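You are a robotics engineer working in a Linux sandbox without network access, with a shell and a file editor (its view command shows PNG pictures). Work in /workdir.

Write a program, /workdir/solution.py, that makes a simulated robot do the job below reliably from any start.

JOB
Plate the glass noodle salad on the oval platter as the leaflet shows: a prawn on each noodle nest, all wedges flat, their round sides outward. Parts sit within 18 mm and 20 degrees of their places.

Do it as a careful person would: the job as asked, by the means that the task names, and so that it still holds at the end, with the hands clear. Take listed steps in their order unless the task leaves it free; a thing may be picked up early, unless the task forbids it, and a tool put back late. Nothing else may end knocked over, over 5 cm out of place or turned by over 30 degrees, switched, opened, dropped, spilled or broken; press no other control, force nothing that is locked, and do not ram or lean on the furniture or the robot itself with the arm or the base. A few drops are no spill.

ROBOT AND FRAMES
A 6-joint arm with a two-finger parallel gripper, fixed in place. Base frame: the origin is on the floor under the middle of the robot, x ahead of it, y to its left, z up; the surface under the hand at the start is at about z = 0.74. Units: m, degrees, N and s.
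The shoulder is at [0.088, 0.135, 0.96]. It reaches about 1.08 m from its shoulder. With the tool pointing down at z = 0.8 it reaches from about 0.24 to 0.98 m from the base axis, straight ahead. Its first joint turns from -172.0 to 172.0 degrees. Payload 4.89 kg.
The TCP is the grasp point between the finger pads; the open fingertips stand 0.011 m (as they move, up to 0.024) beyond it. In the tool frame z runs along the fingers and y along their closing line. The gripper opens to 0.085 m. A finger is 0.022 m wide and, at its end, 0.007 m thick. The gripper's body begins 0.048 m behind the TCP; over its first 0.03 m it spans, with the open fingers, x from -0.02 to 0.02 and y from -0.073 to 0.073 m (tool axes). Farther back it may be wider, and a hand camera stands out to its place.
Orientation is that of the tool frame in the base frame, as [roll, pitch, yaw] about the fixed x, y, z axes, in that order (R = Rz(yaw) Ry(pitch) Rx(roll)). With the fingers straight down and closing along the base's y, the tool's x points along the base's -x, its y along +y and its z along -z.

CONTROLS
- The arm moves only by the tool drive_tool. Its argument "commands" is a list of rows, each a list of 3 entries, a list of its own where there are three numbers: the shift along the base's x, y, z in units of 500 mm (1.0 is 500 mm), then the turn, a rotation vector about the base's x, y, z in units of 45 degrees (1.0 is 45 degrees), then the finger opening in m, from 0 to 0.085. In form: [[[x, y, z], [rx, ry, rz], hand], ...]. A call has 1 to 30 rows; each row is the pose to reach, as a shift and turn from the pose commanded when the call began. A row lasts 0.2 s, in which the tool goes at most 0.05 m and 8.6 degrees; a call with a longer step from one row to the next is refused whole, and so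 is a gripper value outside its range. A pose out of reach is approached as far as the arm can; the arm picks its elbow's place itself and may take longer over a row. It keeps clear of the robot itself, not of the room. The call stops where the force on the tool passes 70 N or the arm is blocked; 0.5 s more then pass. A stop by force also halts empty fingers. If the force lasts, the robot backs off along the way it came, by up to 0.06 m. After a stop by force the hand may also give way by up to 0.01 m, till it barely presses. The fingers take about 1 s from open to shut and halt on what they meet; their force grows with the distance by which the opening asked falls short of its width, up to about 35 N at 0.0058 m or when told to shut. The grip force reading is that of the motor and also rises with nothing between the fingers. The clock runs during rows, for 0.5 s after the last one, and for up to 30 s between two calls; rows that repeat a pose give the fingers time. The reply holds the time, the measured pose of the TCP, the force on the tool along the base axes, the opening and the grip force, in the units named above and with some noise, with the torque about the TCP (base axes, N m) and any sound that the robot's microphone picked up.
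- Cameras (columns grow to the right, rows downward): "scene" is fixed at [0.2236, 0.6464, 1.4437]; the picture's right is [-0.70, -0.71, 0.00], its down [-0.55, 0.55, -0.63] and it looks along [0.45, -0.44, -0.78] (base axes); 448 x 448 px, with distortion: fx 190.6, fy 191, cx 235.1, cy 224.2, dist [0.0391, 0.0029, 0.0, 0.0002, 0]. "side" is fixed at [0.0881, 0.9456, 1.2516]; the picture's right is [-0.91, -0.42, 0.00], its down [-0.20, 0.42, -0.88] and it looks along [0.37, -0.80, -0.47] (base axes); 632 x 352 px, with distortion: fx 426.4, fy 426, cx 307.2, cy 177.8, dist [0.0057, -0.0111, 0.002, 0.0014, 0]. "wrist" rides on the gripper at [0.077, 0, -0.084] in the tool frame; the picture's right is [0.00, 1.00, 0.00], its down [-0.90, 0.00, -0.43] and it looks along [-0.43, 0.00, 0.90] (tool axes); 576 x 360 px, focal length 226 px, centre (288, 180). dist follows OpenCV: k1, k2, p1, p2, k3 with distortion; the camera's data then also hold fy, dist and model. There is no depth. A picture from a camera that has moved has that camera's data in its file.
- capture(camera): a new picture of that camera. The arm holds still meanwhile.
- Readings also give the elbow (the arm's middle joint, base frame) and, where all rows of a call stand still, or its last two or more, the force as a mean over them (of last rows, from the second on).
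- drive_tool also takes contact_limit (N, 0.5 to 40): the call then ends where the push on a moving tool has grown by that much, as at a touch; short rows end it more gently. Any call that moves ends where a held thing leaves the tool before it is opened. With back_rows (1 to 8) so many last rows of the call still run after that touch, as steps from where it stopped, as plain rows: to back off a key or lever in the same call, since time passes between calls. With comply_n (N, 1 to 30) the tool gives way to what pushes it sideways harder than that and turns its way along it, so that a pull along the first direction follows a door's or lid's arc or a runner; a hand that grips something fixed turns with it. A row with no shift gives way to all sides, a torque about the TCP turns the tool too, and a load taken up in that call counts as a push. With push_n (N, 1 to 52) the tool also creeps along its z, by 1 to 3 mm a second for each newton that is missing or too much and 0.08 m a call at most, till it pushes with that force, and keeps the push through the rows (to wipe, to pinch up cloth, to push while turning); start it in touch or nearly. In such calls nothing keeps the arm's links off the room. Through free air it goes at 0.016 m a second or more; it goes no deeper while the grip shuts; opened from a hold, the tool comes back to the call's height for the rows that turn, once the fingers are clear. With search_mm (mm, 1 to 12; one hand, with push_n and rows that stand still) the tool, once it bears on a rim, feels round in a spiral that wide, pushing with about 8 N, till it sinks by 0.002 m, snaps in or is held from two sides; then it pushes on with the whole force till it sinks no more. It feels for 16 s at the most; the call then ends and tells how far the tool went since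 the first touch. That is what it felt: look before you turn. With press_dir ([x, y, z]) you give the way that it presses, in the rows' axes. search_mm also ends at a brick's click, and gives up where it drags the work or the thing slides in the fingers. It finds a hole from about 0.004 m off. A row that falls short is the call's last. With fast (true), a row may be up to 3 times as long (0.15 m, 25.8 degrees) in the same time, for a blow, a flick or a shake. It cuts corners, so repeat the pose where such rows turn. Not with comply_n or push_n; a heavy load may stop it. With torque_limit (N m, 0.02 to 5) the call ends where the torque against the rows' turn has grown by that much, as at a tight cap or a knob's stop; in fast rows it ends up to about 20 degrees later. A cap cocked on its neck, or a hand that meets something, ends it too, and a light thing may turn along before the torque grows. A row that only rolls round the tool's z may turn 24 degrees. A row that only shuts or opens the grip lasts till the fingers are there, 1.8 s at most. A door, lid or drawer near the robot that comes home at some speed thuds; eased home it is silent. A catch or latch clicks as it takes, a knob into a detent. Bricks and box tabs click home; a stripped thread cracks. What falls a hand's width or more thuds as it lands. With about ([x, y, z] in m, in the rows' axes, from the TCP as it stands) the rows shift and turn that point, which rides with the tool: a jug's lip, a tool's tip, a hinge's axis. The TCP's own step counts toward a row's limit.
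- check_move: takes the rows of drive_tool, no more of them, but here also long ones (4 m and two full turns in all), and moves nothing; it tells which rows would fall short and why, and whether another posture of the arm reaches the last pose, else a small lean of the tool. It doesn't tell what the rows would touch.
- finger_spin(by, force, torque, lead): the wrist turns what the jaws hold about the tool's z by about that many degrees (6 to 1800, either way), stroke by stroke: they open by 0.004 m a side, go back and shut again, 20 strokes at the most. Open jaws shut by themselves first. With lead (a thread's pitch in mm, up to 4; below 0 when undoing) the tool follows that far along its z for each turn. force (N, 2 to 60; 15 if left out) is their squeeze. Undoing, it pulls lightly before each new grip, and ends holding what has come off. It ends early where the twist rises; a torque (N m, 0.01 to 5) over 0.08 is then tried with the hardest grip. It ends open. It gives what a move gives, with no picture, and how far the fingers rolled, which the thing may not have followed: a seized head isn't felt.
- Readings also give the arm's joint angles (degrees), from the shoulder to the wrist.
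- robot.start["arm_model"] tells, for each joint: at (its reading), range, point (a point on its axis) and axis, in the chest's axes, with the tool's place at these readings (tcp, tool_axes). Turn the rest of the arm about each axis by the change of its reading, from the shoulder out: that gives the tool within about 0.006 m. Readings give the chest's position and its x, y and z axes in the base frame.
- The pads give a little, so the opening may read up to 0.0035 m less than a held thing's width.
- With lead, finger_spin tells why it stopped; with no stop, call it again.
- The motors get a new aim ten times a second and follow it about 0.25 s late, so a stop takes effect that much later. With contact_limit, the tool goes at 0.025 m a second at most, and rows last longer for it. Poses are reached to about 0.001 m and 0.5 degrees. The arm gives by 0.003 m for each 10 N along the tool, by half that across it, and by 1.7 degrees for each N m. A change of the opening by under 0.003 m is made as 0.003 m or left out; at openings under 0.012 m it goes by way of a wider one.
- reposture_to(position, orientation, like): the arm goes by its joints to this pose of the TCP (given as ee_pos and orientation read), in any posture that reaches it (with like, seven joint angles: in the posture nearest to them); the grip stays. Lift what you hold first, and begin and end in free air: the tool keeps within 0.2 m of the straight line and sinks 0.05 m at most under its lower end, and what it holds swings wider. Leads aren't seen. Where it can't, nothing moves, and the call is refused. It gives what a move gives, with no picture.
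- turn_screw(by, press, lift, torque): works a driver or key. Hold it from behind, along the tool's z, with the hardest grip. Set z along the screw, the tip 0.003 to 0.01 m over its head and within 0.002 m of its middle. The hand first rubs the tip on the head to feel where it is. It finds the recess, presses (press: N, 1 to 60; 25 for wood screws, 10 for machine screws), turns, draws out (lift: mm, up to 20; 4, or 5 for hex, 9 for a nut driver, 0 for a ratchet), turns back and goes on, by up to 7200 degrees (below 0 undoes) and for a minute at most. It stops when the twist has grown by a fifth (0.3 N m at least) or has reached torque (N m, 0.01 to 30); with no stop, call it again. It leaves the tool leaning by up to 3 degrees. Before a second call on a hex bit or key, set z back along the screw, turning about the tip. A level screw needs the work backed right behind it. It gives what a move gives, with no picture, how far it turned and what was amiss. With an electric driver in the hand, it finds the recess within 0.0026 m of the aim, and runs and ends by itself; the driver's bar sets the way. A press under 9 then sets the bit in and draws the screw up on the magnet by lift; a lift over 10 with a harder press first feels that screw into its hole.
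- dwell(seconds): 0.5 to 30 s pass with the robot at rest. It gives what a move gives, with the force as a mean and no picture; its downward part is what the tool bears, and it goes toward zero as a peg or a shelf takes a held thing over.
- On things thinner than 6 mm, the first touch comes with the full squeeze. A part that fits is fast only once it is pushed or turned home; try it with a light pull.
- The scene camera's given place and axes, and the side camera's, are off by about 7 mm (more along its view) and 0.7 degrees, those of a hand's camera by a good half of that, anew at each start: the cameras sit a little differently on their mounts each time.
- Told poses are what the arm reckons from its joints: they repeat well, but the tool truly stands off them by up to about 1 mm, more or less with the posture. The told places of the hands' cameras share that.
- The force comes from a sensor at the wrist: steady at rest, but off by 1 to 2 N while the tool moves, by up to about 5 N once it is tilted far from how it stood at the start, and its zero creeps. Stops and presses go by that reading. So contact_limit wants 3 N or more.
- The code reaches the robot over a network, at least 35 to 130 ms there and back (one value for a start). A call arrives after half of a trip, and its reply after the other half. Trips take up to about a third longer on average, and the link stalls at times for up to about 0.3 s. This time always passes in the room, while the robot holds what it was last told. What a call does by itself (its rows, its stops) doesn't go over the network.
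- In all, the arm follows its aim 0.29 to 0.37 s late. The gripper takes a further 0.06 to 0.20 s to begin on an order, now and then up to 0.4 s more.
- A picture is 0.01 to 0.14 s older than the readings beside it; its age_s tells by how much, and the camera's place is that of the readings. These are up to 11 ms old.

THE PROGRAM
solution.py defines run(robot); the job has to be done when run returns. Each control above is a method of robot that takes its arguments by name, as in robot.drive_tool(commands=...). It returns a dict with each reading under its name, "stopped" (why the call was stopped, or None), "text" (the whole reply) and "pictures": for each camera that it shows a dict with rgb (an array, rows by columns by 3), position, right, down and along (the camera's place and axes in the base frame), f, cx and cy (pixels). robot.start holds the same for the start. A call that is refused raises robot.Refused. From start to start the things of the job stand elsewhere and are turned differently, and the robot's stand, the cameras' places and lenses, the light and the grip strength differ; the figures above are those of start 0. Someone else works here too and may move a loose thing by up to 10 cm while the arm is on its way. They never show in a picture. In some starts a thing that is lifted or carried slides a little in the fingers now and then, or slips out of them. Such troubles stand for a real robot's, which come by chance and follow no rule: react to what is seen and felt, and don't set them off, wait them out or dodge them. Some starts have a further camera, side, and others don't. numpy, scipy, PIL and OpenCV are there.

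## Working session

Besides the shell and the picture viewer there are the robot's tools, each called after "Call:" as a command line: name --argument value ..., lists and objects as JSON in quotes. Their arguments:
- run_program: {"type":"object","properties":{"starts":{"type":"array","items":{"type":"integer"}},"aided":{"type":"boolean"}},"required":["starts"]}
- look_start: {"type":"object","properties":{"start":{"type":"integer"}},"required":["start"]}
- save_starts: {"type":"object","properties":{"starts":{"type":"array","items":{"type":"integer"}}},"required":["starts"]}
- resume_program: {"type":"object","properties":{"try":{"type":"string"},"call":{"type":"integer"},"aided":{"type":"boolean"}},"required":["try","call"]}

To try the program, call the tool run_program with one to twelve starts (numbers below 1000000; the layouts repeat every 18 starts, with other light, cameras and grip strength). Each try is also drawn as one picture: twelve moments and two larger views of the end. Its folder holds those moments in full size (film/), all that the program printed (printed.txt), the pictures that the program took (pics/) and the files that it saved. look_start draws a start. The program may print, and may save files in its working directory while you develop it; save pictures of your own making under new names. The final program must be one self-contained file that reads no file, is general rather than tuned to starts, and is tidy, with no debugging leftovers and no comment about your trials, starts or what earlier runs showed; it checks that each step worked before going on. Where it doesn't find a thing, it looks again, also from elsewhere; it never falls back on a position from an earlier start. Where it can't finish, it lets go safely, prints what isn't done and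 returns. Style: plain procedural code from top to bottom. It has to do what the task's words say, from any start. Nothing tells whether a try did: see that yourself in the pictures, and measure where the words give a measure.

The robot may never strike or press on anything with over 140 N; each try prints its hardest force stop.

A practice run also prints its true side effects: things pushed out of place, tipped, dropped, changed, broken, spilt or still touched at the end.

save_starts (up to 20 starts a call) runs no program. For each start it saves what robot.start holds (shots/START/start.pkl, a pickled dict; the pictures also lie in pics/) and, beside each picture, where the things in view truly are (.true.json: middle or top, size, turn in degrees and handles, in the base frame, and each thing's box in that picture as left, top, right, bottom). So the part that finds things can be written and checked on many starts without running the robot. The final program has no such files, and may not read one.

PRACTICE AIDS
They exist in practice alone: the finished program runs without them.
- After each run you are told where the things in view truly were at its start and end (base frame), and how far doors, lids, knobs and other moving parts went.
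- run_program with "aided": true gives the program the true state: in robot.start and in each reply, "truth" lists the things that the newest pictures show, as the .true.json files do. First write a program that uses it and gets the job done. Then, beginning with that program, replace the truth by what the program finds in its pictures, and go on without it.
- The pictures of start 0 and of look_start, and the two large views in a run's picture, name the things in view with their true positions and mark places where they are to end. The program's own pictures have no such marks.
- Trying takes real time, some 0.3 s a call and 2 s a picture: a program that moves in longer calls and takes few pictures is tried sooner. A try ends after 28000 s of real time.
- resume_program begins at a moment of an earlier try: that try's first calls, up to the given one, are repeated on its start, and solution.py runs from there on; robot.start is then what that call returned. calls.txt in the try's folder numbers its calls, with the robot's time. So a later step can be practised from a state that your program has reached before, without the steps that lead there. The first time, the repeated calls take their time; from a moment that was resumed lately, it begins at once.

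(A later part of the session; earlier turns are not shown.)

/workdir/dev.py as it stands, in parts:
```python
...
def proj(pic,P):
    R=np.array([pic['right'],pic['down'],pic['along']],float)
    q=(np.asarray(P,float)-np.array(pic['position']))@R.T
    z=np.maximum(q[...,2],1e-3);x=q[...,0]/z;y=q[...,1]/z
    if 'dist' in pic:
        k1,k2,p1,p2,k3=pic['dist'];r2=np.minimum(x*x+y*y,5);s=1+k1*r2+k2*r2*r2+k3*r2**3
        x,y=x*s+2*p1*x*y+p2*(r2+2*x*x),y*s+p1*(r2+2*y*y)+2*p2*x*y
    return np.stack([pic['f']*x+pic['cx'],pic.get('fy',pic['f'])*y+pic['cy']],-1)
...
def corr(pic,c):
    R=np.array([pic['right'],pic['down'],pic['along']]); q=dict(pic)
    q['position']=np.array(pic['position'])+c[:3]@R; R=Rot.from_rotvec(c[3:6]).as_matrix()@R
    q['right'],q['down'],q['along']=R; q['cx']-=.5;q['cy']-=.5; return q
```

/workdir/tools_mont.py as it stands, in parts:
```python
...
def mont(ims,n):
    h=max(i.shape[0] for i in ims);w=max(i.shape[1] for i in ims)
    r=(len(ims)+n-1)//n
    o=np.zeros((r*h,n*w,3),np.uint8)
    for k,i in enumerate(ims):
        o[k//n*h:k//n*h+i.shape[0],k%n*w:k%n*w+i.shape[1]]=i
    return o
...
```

View /workdir/pics/b.png

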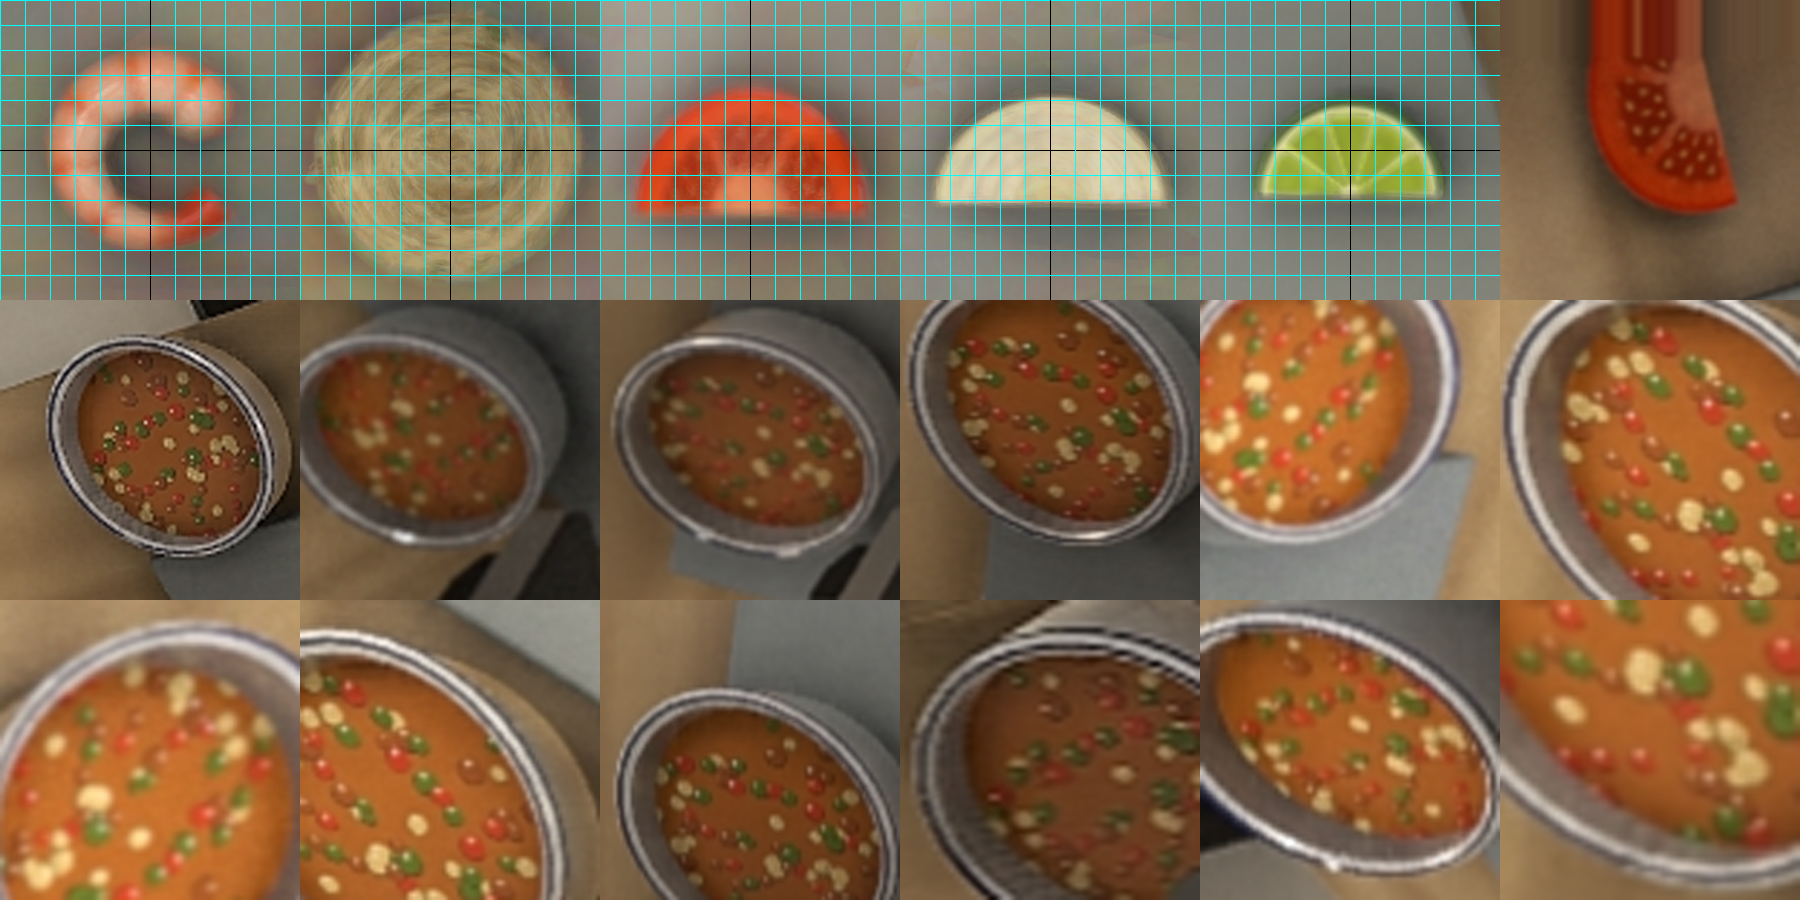

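```bash
cd /workdir && ls && cat lib0.py && cat dev.py && cat tools_mont.py && cat t2.py
```

```text
data
dev.py
lib0.py
pics
runs
shots
solution.py
start0
t1.py
t2.py
t3.py
t4.py
t5.py
tools_mont.py
import numpy as np, pickle, cv2
from scipy.spatial.transform import Rotation as Rot
DOWN=np.diag([-1.,1.,-1.])
class S: pass
def init(robot):
    S.p=np.array(robot.start['ee_pos']); S.R=Rot.from_euler('xyz',robot.start['orientation'],degrees=True).as_matrix(); S.g=0.085
def Rz(a): return Rot.from_euler('z',a,degrees=True).as_matrix()
def Ry(a): return Rot.from_euler('y',a,degrees=True).as_matrix()
def go(robot,p,R,g=None,step=0.045,**kw):
    p=np.array(p,float)
    if g is not None: S.g=g
    while True:
        d=p-S.p; rv=Rot.from_matrix(R@S.R.T).as_rotvec(degrees=True)
        n=max(1,int(np.ceil(max(np.linalg.norm(d)/step,np.linalg.norm(rv)/8.0))))
        m=min(n,30)
        rows=[[list(d*k/n/0.5),list(rv*k/n/45),S.g] for k in range(1,m+1)]
        r=robot.drive_tool(commands=rows,**kw)
        S.p=S.p+d*m/n; S.R=Rot.from_rotvec(rv*m/n,degrees=True).as_matrix()@S.R
        if r['stopped']:
            print('stopped',r['text']); S.p=np.array(r['ee_pos']); return r
        if m==n: return r
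CAM=np.array([0.077,0,-0.084])
import numpy as np,cv2,pickle,json
from tools_mont import mont
def proj(pic,P):
    R=np.array([pic['right'],pic['down'],pic['along']],float)
    q=(np.asarray(P,float)-np.array(pic['position']))@R.T
    z=np.maximum(q[...,2],1e-3);x=q[...,0]/z;y=q[...,1]/z
    if 'dist' in pic:
        k1,k2,p1,p2,k3=pic['dist'];r2=np.minimum(x*x+y*y,5);s=1+k1*r2+k2*r2*r2+k3*r2**3
        x,y=x*s+2*p1*x*y+p2*(r2+2*x*x),y*s+p1*(r2+2*y*y)+2*p2*x*y
    return np.stack([pic['f']*x+pic['cx'],pic.get('fy',pic['f'])*y+pic['cy']],-1)
def ortho(pic,c,w,h,res,z,ang=0):
    a=np.radians(ang);ex=np.array([np.cos(a),np.sin(a)]);ey=np.array([-np.sin(a),np.cos(a)])
    v,u=np.mgrid[0:h,0:w]
    xy=np.array(c[:2])-((v-h/2)*res)[...,None]*ex-((u-w/2)*res)[...,None]*ey
    uv=proj(pic,np.dstack([xy,np.full(u.shape,z)])).astype(np.float32)
    return cv2.remap(pic['rgb'],uv[...,0],uv[...,1],cv2.INTER_LINEAR)
def truth(s):
    T={}
    for c in ['scene','wrist','side']:
        try:
            for t in json.load(open(f'shots/{s}/pics/000_{c}.true.json'))['things']: T[(t['name'],tuple(t['centre']))]=t
        except FileNotFoundError: pass
    return list(T.values())
from scipy.spatial.transform import Rotation as Rot
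def corr(pic,c):
    R=np.array([pic['right'],pic['down'],pic['along']]); q=dict(pic)
    q['position']=np.array(pic['position'])+c[:3]@R; R=Rot.from_rotvec(c[3:6]).as_matrix()@R
    q['right'],q['down'],q['along']=R; q['cx']-=.5;q['cy']-=.5; return q
import pickle,cv2,numpy as np,sys
def mont(ims,n):
    h=max(i.shape[0] for i in ims);w=max(i.shape[1] for i in ims)
    r=(len(ims)+n-1)//n
    o=np.zeros((r*h,n*w,3),np.uint8)
    for k,i in enumerate(ims):
        o[k//n*h:k//n*h+i.shape[0],k%n*w:k%n*w+i.shape[1]]=i
    return o
if __name__=='__main__':
  for cam in ['wrist','side','scene']:
    ims=[]
    for s in range(18):
        d=pickle.load(open(f'shots/{s}/start.pkl','rb'))
        if cam in d['pictures']:
            im=d['pictures'][cam]['rgb'][:,:,::-1].copy()
            cv2.putText(im,str(s),(5,20),0,0.7,(0,255,255),2)
            ims.append(im)
    cv2.imwrite(f'pics/m_{cam}_a.png',mont(ims[:9],3))
    cv2.imwrite(f'pics/m_{cam}_b.png',mont(ims[9:],3))
from dev import *
from scipy.spatial.transform import Rotation as Rot
from scipy.optimize import least_squares
def sup(a,b,n,t): 
    r=(np.abs(np.cos(t)/a)**n+np.abs(np.sin(t)/b)**n)**(-1/n); return np.c_[r*np.cos(t),r*np.sin(t)]
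def corr(pic,c):
    R=np.array([pic['right'],pic['down'],pic['along']]); q=dict(pic)
    q['position']=np.array(pic['position'])+c[:3]@R; R=Rot.from_rotvec(c[3:6]).as_matrix()@R
    q['right'],q['down'],q['along']=R; q['cx']-=.5;q['cy']-=.5; return q
t=np.linspace(0,2*np.pi,120,endpoint=False)
def outline(x,sh,dt=0):
    P=sup(*sh,t+dt)@Rot.from_euler('z',x[2]).as_matrix()[:2,:2].T+x[:2]; return np.c_[P,np.full(len(t),.746)]
CAL={}
for s in range(18):
    D=pickle.load(open(f'data/d{s}.pkl','rb')); T=D['truth'][0]
    pics=[r['pictures']['wrist'] for r in D['survey']]+[r['pictures']['wrist'] for _,p in D['close'] for r in p]
    x0=np.r_[T['centre'][:2],np.radians(T['yaw']),np.zeros(6),.142,.088,2.8]; x=x0.copy()
    for reach in [8,4,3]:
        obs=[]
        for p in pics:
            q=corr(p,x[3:9]); P=outline(x,x[9:]); uv=proj(q,P); d=proj(q,outline(x,x[9:],1e-3))-uv; d/=np.linalg.norm(d,axis=1)[:,None]+1e-12
            n=np.c_[-d[:,1],d[:,0]]; im=p['rgb'].astype(np.float32)
            k=np.arange(-reach-2,reach+2.1,.5); S=(uv[:,None]+k[None,:,None]*n[:,None]).astype(np.float32)
            c=cv2.remap(im,S[...,0],S[...,1],cv2.INTER_LINEAR)
            g=c[...,2]; e=g[:,4:]-g[:,:-4]; j=e.argmax(1); i=np.arange(len(t)); j=np.clip(j,2,e.shape[1]-3)
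            w=np.maximum(e[i[:,None],j[:,None]+np.arange(-2,3)]-e[i,j][:,None]*.5,0); off=k[j+2]+(w*np.arange(-2,3)).sum(1)/(w.sum(1)+1e-6)*.5
            ok=(e[i,j]>30)&(c[:,0,1]>1.2*c[:,0,0])&(c[:,0,1]>1.3*c[:,0,2])&(c.min((1,2))>3)&(c[:,-1,2]>90)&((P-q['position'])@q['along']>.05)
            if ok.sum()>5: obs.append((p,ok,n[ok],(uv+off[:,None]*n)[ok]))
        def res(x): return np.r_[np.concatenate([((proj(corr(p,x[3:9]),outline(x,x[9:])[ok])-m)*n).sum(1) for p,ok,n,m in obs]),x[3:6]/.004,x[6:9]/.007]
        r=least_squares(res,x,loss='cauchy',f_scale=.5,x_scale='jac'); x=r.x
    print(s,len(obs),((x-x0)[:2]*1e3).round(1),np.degrees(x[2]-x0[2]).round(1),(x[3:6]*1e3).round(1),np.degrees(x[6:9]).round(2),x[9:].round(4),np.median(abs(r.fun)).round(2))
    CAL[s]=x
pickle.dump(CAL,open('data/cal.pkl','wb'))
```

View /workdir/start0/pics/000_scene.png

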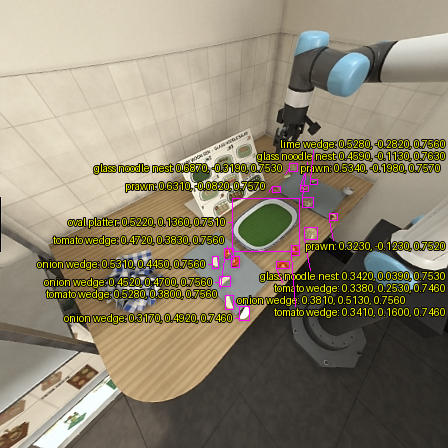

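View /workdir/start0/pics/000_wrist.png

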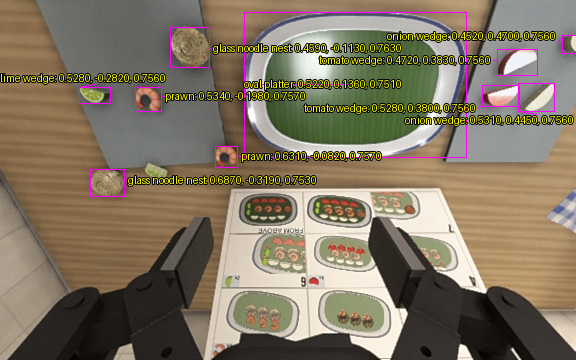

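```bash
cd /workdir && cat t4.py && cat solution.py && python -c "
import pickle,numpy as np
D=pickle.load(open('data/d0.pkl','rb'))
for t in D['truth']: print(t)
s=D['start']; print(s.keys()); print(s['arm_model']); print({k:v for k,v in s['pictures']['wrist'].items() if k!='rgb'})
"
```

```text
from dev import *
CAL=pickle.load(open('data/cal.pkl','rb'))
def pix(q,P):
    uv=proj(q,P); ok=(uv[:,0]>1)&(uv[:,0]<574)&(uv[:,1]>1)&(uv[:,1]<205)&((P-q['position'])@q['along']>.05)
    uv=uv[ok].round().astype(int); return cv2.GaussianBlur(q['rgb'],(0,0),0.8)[uv[:,1],uv[:,0]].astype(float)
def place(t,L,z):
    return np.c_[L@Rot.from_euler('z',t['yaw'],degrees=True).as_matrix()[:2,:2].T+t['centre'][:2],np.full(len(L),z)]
rng=np.random.default_rng(0)
S={}
for s in range(18):
    D=pickle.load(open(f'data/d{s}.pkl','rb')); T=D['truth']
    Q=[corr(r['pictures']['wrist'],CAL[s][3:9]) for r in D['survey']+[r for _,p in D['close'] for r in p]]
    t=np.linspace(0,6.28,100); r=(np.abs(np.cos(t)/.155)**3+np.abs(np.sin(t)/.096)**3)**(-1/3); ring=np.c_[r*np.cos(t),r*np.sin(t)]
    W=[pix(q,place(T[0],ring,.751)) for q in Q[:6]]
    w=np.concatenate(W); w=w[(w.max(1)<250)&(w.min(1)>60)]; wb=np.median(w/w[:,1:2],0)
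    wood=[]
    for q in Q:
        S.setdefault('white',[]).append(pix(q,place(T[0],ring,.751))/wb)
        S.setdefault('leaf',[]).append(pix(q,place(T[0],ring*.6,.746))/wb)
        for o in T[1:]:
            if o['tilt'] or (s==6 and 'nest' in o['name']): continue
            n=o['name'].split()[-2 if 'wedge' in o['name'] else -1]
            a=rng.uniform(0,6.28,30); u=np.c_[np.cos(a),np.sin(a)]
            if n=='prawn': a=rng.uniform(1,5.3,30); L=np.c_[np.cos(a),np.sin(a)]*rng.uniform(.011,.015,(30,1)); z=o['foot_top_z'][1]-.003
            elif n=='nest': L=u*rng.uniform(0,.02,(30,1)); z=o['foot_top_z'][1]-.003
            else: L=u*rng.uniform(0,1,(30,1))*[.011,.006]; z=o['foot_top_z'][1]
            S.setdefault(n,[]).append(pix(q,place(o,L,z))/wb)
            b=pix(q,place(o,u*.04,o['foot_top_z'][0]))/wb
            S.setdefault('board' if o['foot_top_z'][0]>.745 else 'wood',[]).append(b)
            if o['foot_top_z'][0]<.745: wood.append(b)
    wood=np.concatenate(wood)+1
    print(s,wb.round(2),np.median(w,0),np.median(np.log(wood/wood[:,1:2]),0).round(2))
img=np.full((900,1300,3),255,np.uint8)
col=dict(white=(200,200,200),leaf=(0,100,0),board=(255,100,0),wood=(0,100,160),tomato=(0,0,255),prawn=(255,0,255),nest=(0,200,200),onion=(0,0,0),lime=(0,255,0))
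for n in col:
    c=np.concatenate(S[n])+4; u=np.log(c[:,0]/c[:,1]); v=np.log(c[:,2]/c[:,1])
    print(n,len(c),np.percentile(u,[5,25,50,75,95]).round(2),np.percentile(v,[5,25,50,75,95]).round(2),np.percentile(c[:,1],[5,50,95]).round())
    for i in rng.choice(len(c),2500): cv2.circle(img,(int(400+u[i]*550),int(120-v[i]*550)),1,col[n],-1)
for k in np.arange(-1.4,1.6,.2): cv2.line(img,(int(400+k*550),0),(int(400+k*550),900),(220,220,220)); cv2.line(img,(0,int(120-k*550)),(1300,int(120-k*550)),(220,220,220))
cv2.imwrite('pics/b.png',img)
import numpy as np, pickle, cv2
from scipy.spatial.transform import Rotation as Rot
DOWN=np.diag([-1.,1.,-1.])
class S: pass
def init(robot):
    S.p=np.array(robot.start['ee_pos']); S.R=Rot.from_euler('xyz',robot.start['orientation'],degrees=True).as_matrix(); S.g=0.085
def Rz(a): return Rot.from_euler('z',a,degrees=True).as_matrix()
def Ry(a): return Rot.from_euler('y',a,degrees=True).as_matrix()
def go(robot,p,R,g=None,step=0.045,**kw):
    p=np.array(p,float)
    if g is not None: S.g=g
    while True:
        d=p-S.p; rv=Rot.from_matrix(R@S.R.T).as_rotvec(degrees=True)
        n=max(1,int(np.ceil(max(np.linalg.norm(d)/step,np.linalg.norm(rv)/8.0))))
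        m=min(n,30)
        rows=[[list(d*k/n/0.5),list(rv*k/n/45),S.g] for k in range(1,m+1)]
        r=robot.drive_tool(commands=rows,**kw)
        S.p=S.p+d*m/n; S.R=Rot.from_rotvec(rv*m/n,degrees=True).as_matrix()@S.R
        if r['stopped']:
            print('stopped',r['text']); S.p=np.array(r['ee_pos']); return r
        if m==n: return r
CAM=np.array([0.077,0,-0.084])
def run(robot):
    init(robot)
    T=robot.start['truth']
    p=np.array(T[0]['centre'][:2]); az=np.degrees(np.arctan2(p[1],p[0]-0.06))
    ex=Rz(az)[:2,0]; ey=Rz(az)[:2,1]; R=Rz(az)@DOWN
    go(robot,[S.p[0],S.p[1],1.07],S.R)
    D={'truth':T,'start':robot.start,'survey':[],'close':[]}
    for a,b in [(-.10,.35),(-.10,0),(-.10,-.35),(.11,-.35),(.11,0),(.11,.35)]:
        q=p+a*ex+b*ey
        go(robot,[q[0],q[1],1.07],R)
        D['survey'].append(robot.capture(camera='wrist'))
    h=45 if p[1]>0.3 else 0
    hx=Rz(h)[:2,0]; hy=Rz(h)[:2,1]
    go(robot,[p[0]-.05*ex[0],p[1]-.05*ex[1],1.07],R)
    go(robot,[p[0]-.05*ex[0],p[1]-.05*ex[1],0.9],R)
    rng=np.random.default_rng(int(p[0]*1000))
    parts=[t for t in T[1:] if t['tilt']>0 or rng.random()<0.55]
    parts.sort(key=lambda t:np.array(t['centre'][:2])@hy)
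    for t in parts:
        c=np.array(t['centre'][:2]); d=c-p
        if np.hypot(*c)>0.88 or np.hypot(*c)<0.3 or (d@hx>0.13 and abs(d@hy)<0.38) or d@hy<-0.5: continue
        a0=np.degrees(np.arctan2(c[1],c[0]))
        yaw=(t['yaw']-a0+90)%180-90+a0
        R=Rz(yaw)@DOWN
        f=Rz(yaw)[:2,0]
        pics=[]
        go(robot,[S.p[0],S.p[1],0.86],S.R)
        for s,z in [(0.06,0.83),(0.0,0.82)]:
            q=c+s*f
            go(robot,[q[0],q[1],z],R,0.085)
            pics.append(robot.capture(camera='wrist'))
        D['close'].append((t,pics))
    pickle.dump(D,open('data.pkl','wb'))
{'name': 'oval platter', 'centre': [0.522, 0.136, 0.751], 'size': [0.346, 0.216, 0.022], 'yaw': -90.0, 'tilt': 0, 'foot_top_z': [0.74, 0.762]}
{'name': 'glass noodle nest', 'centre': [0.342, 0.039, 0.753], 'size': [0.052, 0.051, 0.026], 'yaw': 121.0, 'tilt': 0, 'foot_top_z': [0.74, 0.766]}
{'name': 'prawn', 'centre': [0.631, -0.082, 0.757], 'size': [0.039, 0.039, 0.013], 'yaw': 17.0, 'tilt': 0, 'foot_top_z': [0.75, 0.763]}
{'name': 'glass noodle nest', 'centre': [0.459, -0.113, 0.763], 'size': [0.052, 0.051, 0.026], 'yaw': 34.0, 'tilt': 0, 'foot_top_z': [0.75, 0.776]}
{'name': 'prawn', 'centre': [0.534, -0.198, 0.757], 'size': [0.039, 0.039, 0.013], 'yaw': -6.0, 'tilt': 0, 'foot_top_z': [0.75, 0.763]}
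{'name': 'glass noodle nest', 'centre': [0.687, -0.319, 0.753], 'size': [0.052, 0.051, 0.026], 'yaw': -42.0, 'tilt': 0, 'foot_top_z': [0.74, 0.766]}
{'name': 'prawn', 'centre': [0.323, -0.123, 0.752], 'size': [0.039, 0.039, 0.013], 'yaw': 87.0, 'tilt': 21, 'foot_top_z': [0.738, 0.766]}
{'name': 'tomato wedge', 'centre': [0.338, 0.253, 0.746], 'size': [0.046, 0.025, 0.013], 'yaw': -136.0, 'tilt': 0, 'foot_top_z': [0.74, 0.753]}
{'name': 'onion wedge', 'centre': [0.381, 0.513, 0.756], 'size': [0.046, 0.021, 0.013], 'yaw': -24.0, 'tilt': 0, 'foot_top_z': [0.75, 0.763]}
{'name': 'tomato wedge', 'centre': [0.472, 0.383, 0.756], 'size': [0.046, 0.025, 0.013], 'yaw': 117.0, 'tilt': 0, 'foot_top_z': [0.75, 0.763]}
{'name': 'onion wedge', 'centre': [0.452, 0.47, 0.756], 'size': [0.046, 0.021, 0.013], 'yaw': -90.0, 'tilt': 0, 'foot_top_z': [0.75, 0.763]}
{'name': 'tomato wedge', 'centre': [0.528, 0.38, 0.756], 'size': [0.046, 0.025, 0.013], 'yaw': -73.0, 'tilt': 0, 'foot_top_z': [0.75, 0.763]}
{'name': 'onion wedge', 'centre': [0.531, 0.445, 0.756], 'size': [0.046, 0.021, 0.013], 'yaw': -34.0, 'tilt': 0, 'foot_top_z': [0.75, 0.763]}
{'name': 'tomato wedge', 'centre': [0.341, 0.16, 0.746], 'size': [0.046, 0.025, 0.013], 'yaw': 120.0, 'tilt': 0, 'foot_top_z': [0.74, 0.753]}
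{'name': 'onion wedge', 'centre': [0.317, 0.492, 0.746], 'size': [0.046, 0.021, 0.013], 'yaw': 104.0, 'tilt': 0, 'foot_top_z': [0.74, 0.753]}
{'name': 'lime wedge', 'centre': [0.528, -0.282, 0.756], 'size': [0.038, 0.019, 0.013], 'yaw': -103.0, 'tilt': 0, 'foot_top_z': [0.75, 0.763]}
dict_keys(['stopped', 'text', 'time', 'ee_pos', 'orientation', 'force', 'moment', 'finger_gap', 'grip_force', 'joint angles', 'elbow', 'chest position', 'chest axes', 'truth', 'pictures', 'arm_model'])
{'at': [-11.61, 1.16, 0.0, 100.77, 101.94, 90.0, -11.62], 'range': [[-170.0, 170.0], [-95.0, 112.0], [0.0, 0.0], [2.0, 164.0], [-66.0, 273.0], [-170.0, 170.0], [-175.0, 175.0]], 'point': [[0.06, 0.0, 0.0], [0.0878, 0.1352, 0.0], [0.0878, 0.1352, 0.0], [0.0698, 0.0051, 0.4249], [0.4455, -0.072, 0.3439], [0.4711, 0.0524, 0.3439], [0.569, 0.0322, 0.2439]], 'axis': [[0.0, 0.0, 1.0], [0.2012, 0.9796, 0.0], [0.0, 0.0, 0.0], [0.2012, 0.9796, 0.0], [-0.2012, -0.9796, 0.0], [-0.9796, 0.2012, -0.0002], [0.0001, -0.0001, -1.0]], 'slides': [False, False, False, False, False, False, False], 'tcp': [0.5691, 0.0322, 0.1019], 'tool_axes': [[-1.0, -0.0002, -0.0001], [-0.0002, 1.0, -0.0001], [0.0001, -0.0001, -1.0]]}
{'position': array([0.4931, 0.0318, 1.1458]), 'right': array([-0.0031,  1.    ,  0.    ]), 'down': array([0.9023, 0.0028, 0.4311]), 'along': array([ 0.4311,  0.0014, -0.9023]), 'f': 226.1, 'cx': 288.0, 'cy': 180.0, 'age_s': 0.098}
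```

```bash
cd /workdir && cat > t6.py <<'EOF'
from dev import *
import sys
CAL=pickle.load(open('data/cal.pkl','rb'))
ims=[]
for s in map(int,sys.argv[1:]):
    D=pickle.load(open(f'data/d{s}.pkl','rb')); T=D['truth']
    p=T[0]['centre']; h=45 if p[1]>0.3 else 0
    W,H,res=750,450,0.002
    acc=np.zeros((H,W,3)); ww=np.zeros((H,W))
    a=np.radians(h);ex=np.array([np.cos(a),np.sin(a)]);ey=np.array([-np.sin(a),np.cos(a)])
    v,u=np.mgrid[0:H,0:W]
    xy=np.array(p[:2])+0.05*ex-((v-H/2)*res)[...,None]*ex-((u-W/2)*res)[...,None]*ey
    P=np.dstack([xy,np.full(u.shape,.75)])
    for r in D['survey']:
        q=corr(r['pictures']['wrist'],CAL[s][3:9])
        uv=proj(q,P).astype(np.float32)
        ok=(uv[...,0]>0)&(uv[...,0]<575)&(uv[...,1]>0)&(uv[...,1]<210)&((P-q['position'])@q['along']>.05)
        w=ok*np.linalg.norm(P-q['position'],axis=2)**-40
        acc+=cv2.remap(q['rgb'],uv[...,0],uv[...,1],cv2.INTER_LINEAR)*w[...,None]; ww+=w
    im=(acc/np.maximum(ww,1e-30)[...,None]).astype(np.uint8)[...,::-1].copy()
    cv2.putText(im,str(s),(5,25),0,0.8,(0,255,255),2)
    ims.append(im)
cv2.imwrite('pics/a.png',mont(ims,2))
EOF
python t6.py 0 7 10 11 12 13
```

```text
(no output)
```

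View /workdir/pics/a.png

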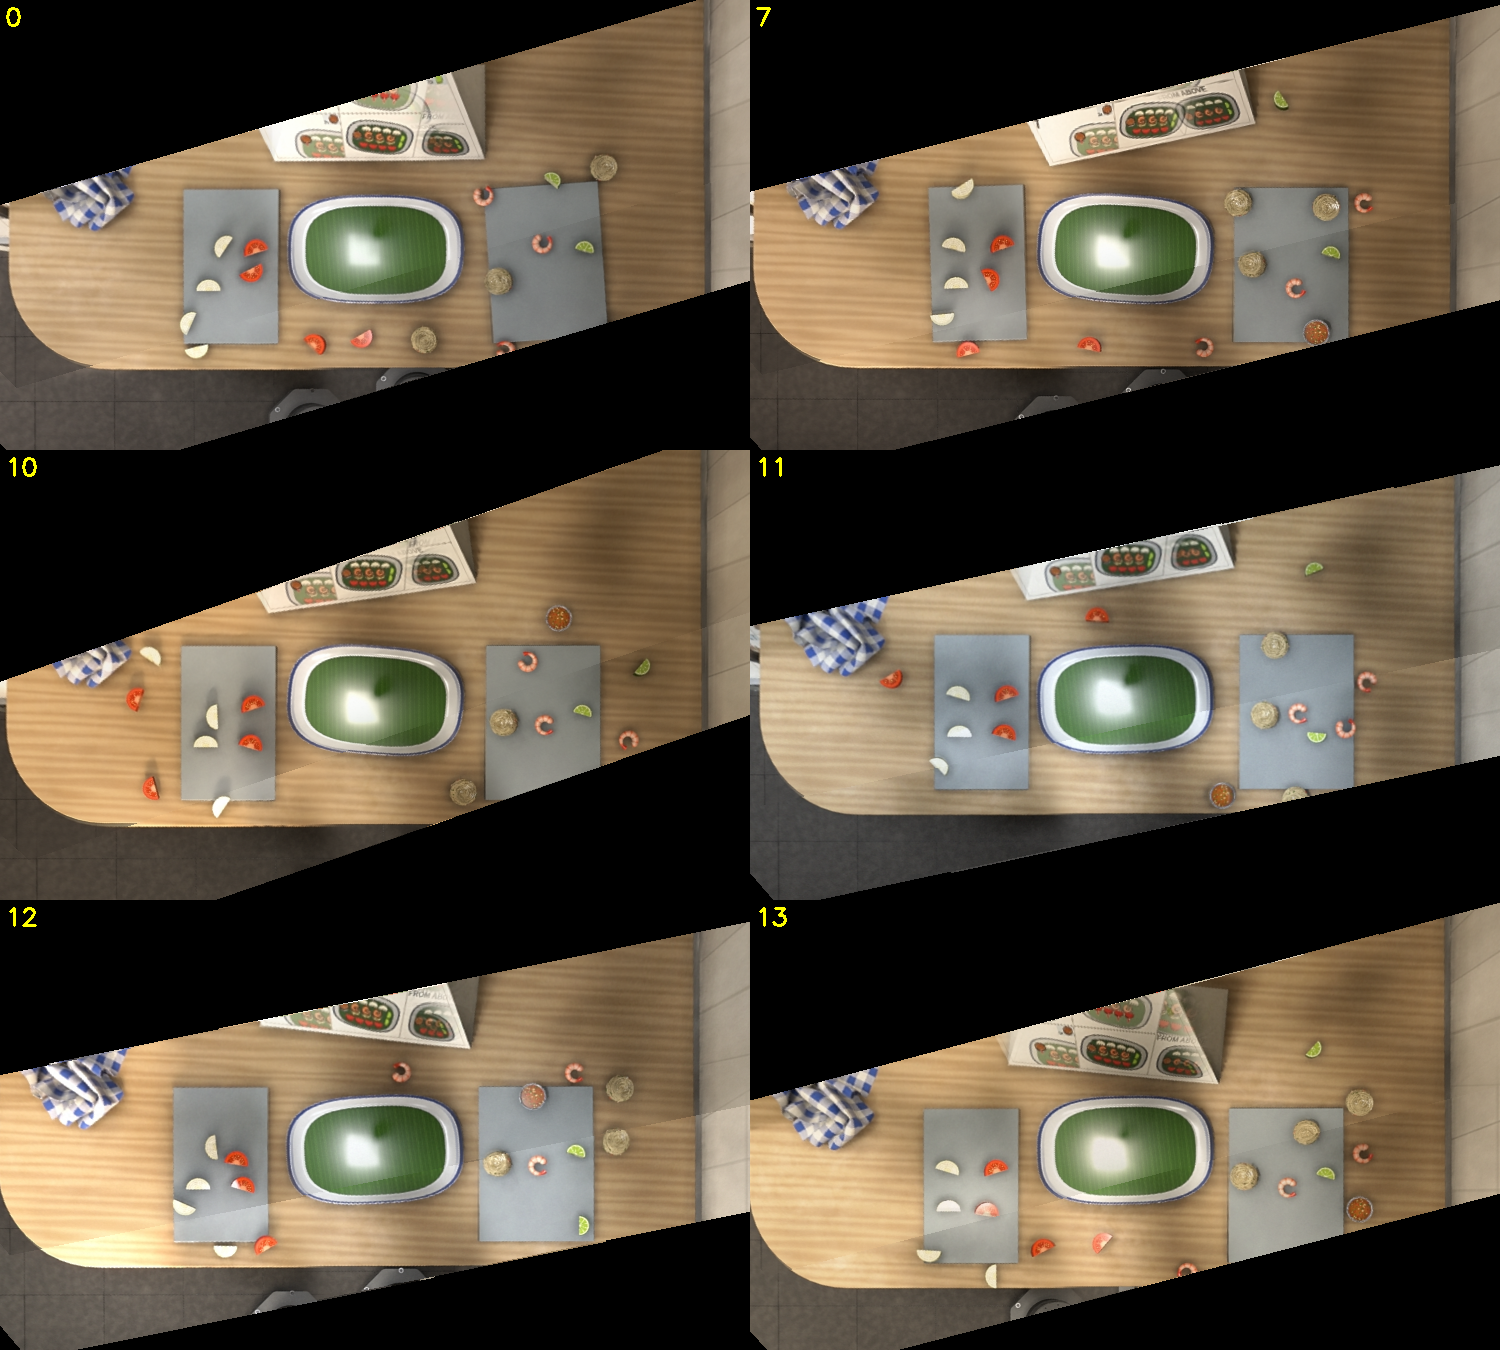

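```bash
cd /workdir && cat > t7.py <<'EOF'
from dev import *
import sys
CAL=pickle.load(open('data/cal.pkl','rb'))
rng=np.random.default_rng(1)
L={}
for s in range(18):
    D=pickle.load(open(f'data/d{s}.pkl','rb'))
    for t,ps in D['close']:
        cs=[]
        for r in ps:
            q=corr(r['pictures']['wrist'],CAL[s][3:9]); uv=proj(q,t['centre'])
            if 50<uv[0]<520 and 35<uv[1]<230:
                cs.append(cv2.resize(cv2.getRectSubPix(q['rgb'],(90,90),tuple(map(float,uv))),(180,180),interpolation=cv2.INTER_CUBIC)[...,::-1].copy())
        if len(cs)==2:
            cv2.putText(cs[0],f"{s} t{t['tilt']}",(2,12),0,.4,(0,255,255),1)
            L.setdefault(t['name'],[]).append((t['tilt'],np.hstack(cs)))
ims=[]
for n,l in L.items():
    print(n,len(l),sum(a>0 for a,_ in l))
    f=[i for a,i in l if a==0]; g=[i for a,i in l if a>0]
    k=min(len(g),1)
    ims+=[f[i] for i in rng.choice(len(f),4-k,replace=False)]+g[:k]
cv2.imwrite('pics/a.png',mont(ims,4))
EOF
python t7.py
```

```text
prawn 25 4
glass noodle nest 26 7
tomato wedge 35 3
onion wedge 27 2
lime wedge 8 0
```

View /workdir/pics/a.png

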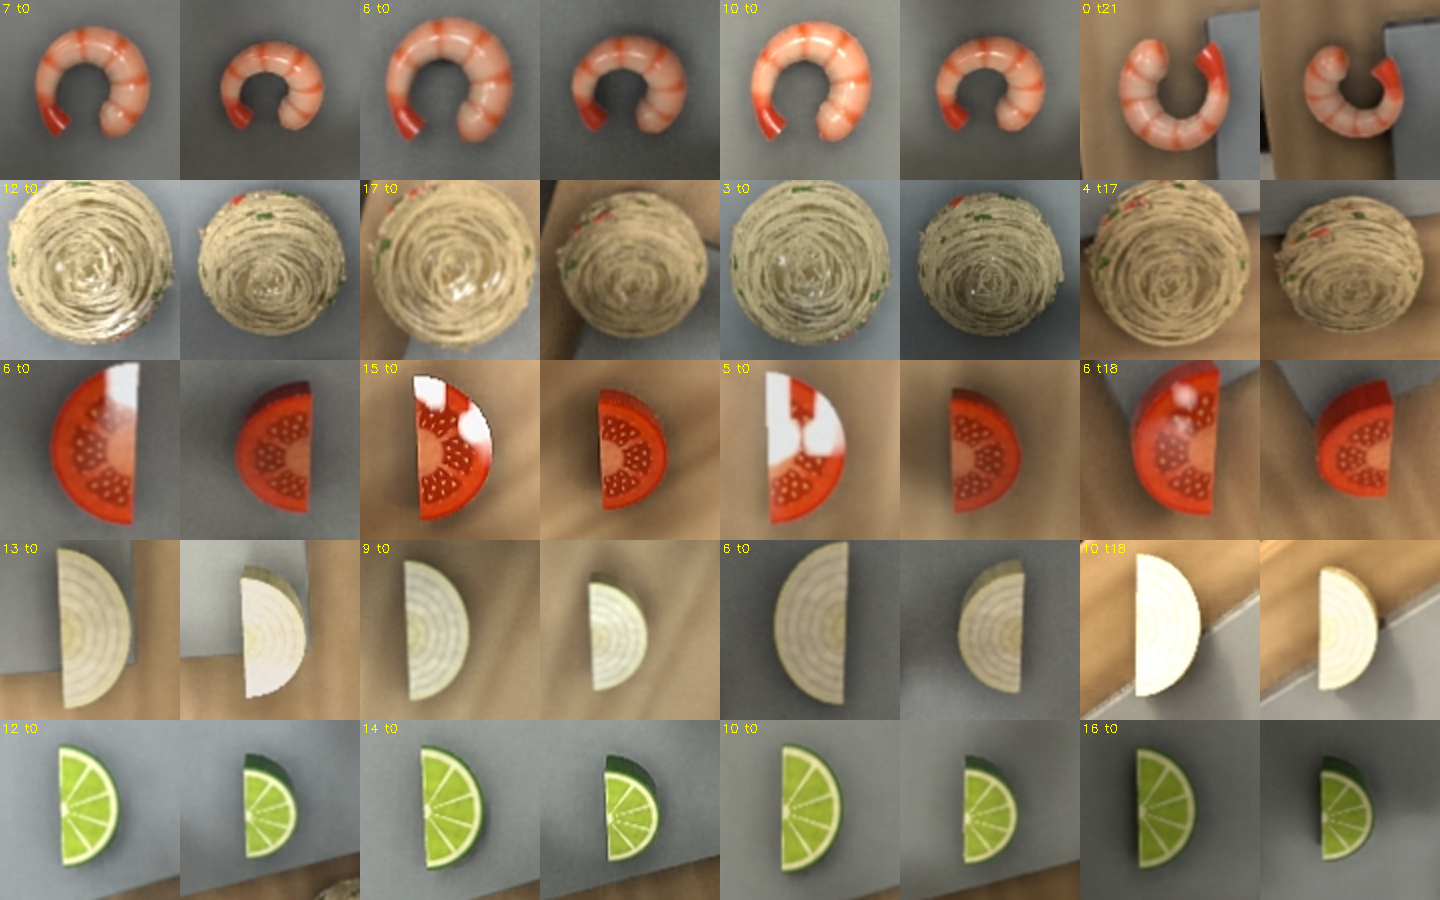

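```bash
cd /workdir && python t6.py 1 2 3 4 5 6 8 9 14 15 16 17 && python - <<'EOF'
import cv2,pickle,numpy as np
im=cv2.imread('pics/a.png'); 
ims=[im[k//2*450:k//2*450+450,k%2*750:k%2*750+750] for k in range(12)]
from tools_mont import mont
cv2.imwrite('pics/a.png',mont([cv2.resize(i,None,fx=.72,fy=.72,interpolation=cv2.INTER_AREA) for i in ims],3))
for s in range(18):
    D=pickle.load(open(f'data/d{s}.pkl','rb')); t=D['truth'][0]; st=D['start']
    print(s,t['centre'],t['yaw'],st['ee_pos'],st['orientation'],st['chest position'],st['chest axes'][0],list(st['pictures']))
EOF
```

```text
0 [0.522, 0.136, 0.751] -90.0 [0.5689, 0.0326, 1.0619] [180.0, 0.0, -180.0] [0.0, -0.0001, 0.9599] [1.0, 0.0004, 0.0] ['scene', 'wrist', 'side']
1 [0.36, 0.506, 0.751] -43.0 [-0.008, 0.4753, 1.0291] [180.0, 0.0, -180.0] [0.0001, 0.0, 0.9599] [1.0, 0.0, 0.0] ['scene', 'wrist', 'side']
2 [0.515, 0.084, 0.751] -86.0 [0.3225, 0.3513, 0.9869] [180.0, 0.0, 179.9] [-0.0002, 0.0001, 0.9599] [1.0, 0.0004, 0.0] ['scene', 'wrist', 'side']
3 [0.46, 0.026, 0.751] -16.0 [0.482, -0.3259, 1.0443] [-180.0, 0.0, -180.0] [-0.0, 0.0001, 0.9602] [1.0, 0.0, 0.0] ['scene', 'wrist', 'side']
4 [0.413, 0.453, 0.751] -42.0 [0.3056, 0.3406, 0.9784] [180.0, 0.0, -180.0] [-0.0001, -0.0001, 0.96] [1.0, 0.0, 0.0] ['scene', 'wrist', 'side']
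5 [0.549, 0.031, 0.751] -88.0 [0.4782, -0.0731, 1.0235] [-179.9, 0.1, -179.8] [0.0001, -0.0001, 0.96] [1.0, 0.0004, 0.0] ['scene', 'wrist', 'side']
6 [0.498, 0.105, 0.751] -174.0 [0.4169, -0.1682, 1.0698] [-179.9, 0.0, -179.9] [0.0002, 0.0001, 0.96] [1.0, 0.0004, 0.0] ['scene', 'wrist', 'side']
7 [0.57, 0.126, 0.751] -94.0 [0.4494, -0.033, 1.0007] [-180.0, 0.1, -180.0] [-0.0001, -0.0, 0.96] [1.0, 0.0004, 0.0] ['scene', 'wrist', 'side']
8 [0.545, 0.116, 0.751] -91.0 [0.3583, 0.4101, 1.0447] [-180.0, 0.0, -180.0] [-0.0, -0.0, 0.9601] [1.0, 0.0, 0.0] ['scene', 'wrist', 'side']
9 [0.373, 0.39, 0.751] -45.0 [0.4422, 0.256, 1.0376] [-180.0, 0.0, -180.0] [-0.0001, -0.0, 0.96] [1.0, 0.0, 0.0] ['scene', 'wrist', 'side']
10 [0.356, 0.611, 0.751] -50.0 [0.5195, 0.2099, 0.9871] [180.0, 0.0, 180.0] [0.0001, 0.0002, 0.9601] [1.0, 0.0, 0.0] ['scene', 'wrist', 'side']
11 [0.407, 0.532, 0.751] -43.0 [0.072, 0.4701, 1.0774] [180.0, 0.0, -180.0] [0.0003, 0.0002, 0.96] [1.0, 0.0, 0.0] ['scene', 'wrist', 'side']
12 [0.354, 0.449, 0.751] -42.0 [-0.0106, 0.605, 0.9908] [-180.0, 0.0, -179.9] [-0.0002, 0.0001, 0.9598] [1.0, 0.0, 0.0] ['scene', 'wrist', 'side']
13 [0.509, 0.117, 0.751] -89.0 [0.5526, -0.2229, 0.9928] [-179.9, 0.1, -179.9] [-0.0001, -0.0001, 0.9601] [1.0, 0.0004, 0.0] ['scene', 'wrist', 'side']
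14 [0.494, 0.439, 0.751] 135.0 [0.3751, 0.2836, 1.0086] [-180.0, -0.1, -180.0] [-0.0001, -0.0, 0.9601] [1.0, 0.0, 0.0] ['scene', 'wrist', 'side']
15 [0.593, 0.071, 0.751] 5.0 [0.5149, -0.3304, 1.0484] [-180.0, 0.0, 180.0] [0.0001, 0.0001, 0.9602] [1.0, 0.0, 0.0] ['scene', 'wrist', 'side']
16 [0.431, 0.137, 0.751] 149.0 [0.5527, 0.0926, 1.0079] [179.8, 0.0, 179.9] [0.0001, -0.0, 0.96] [1.0, 0.0004, 0.0] ['scene', 'wrist', 'side']
17 [0.366, 0.478, 0.751] -145.0 [0.4188, 0.4776, 1.0415] [-180.0, 0.0, 180.0] [-0.0002, -0.0001, 0.9598] [1.0, 0.0, 0.0] ['scene', 'wrist', 'side']
```

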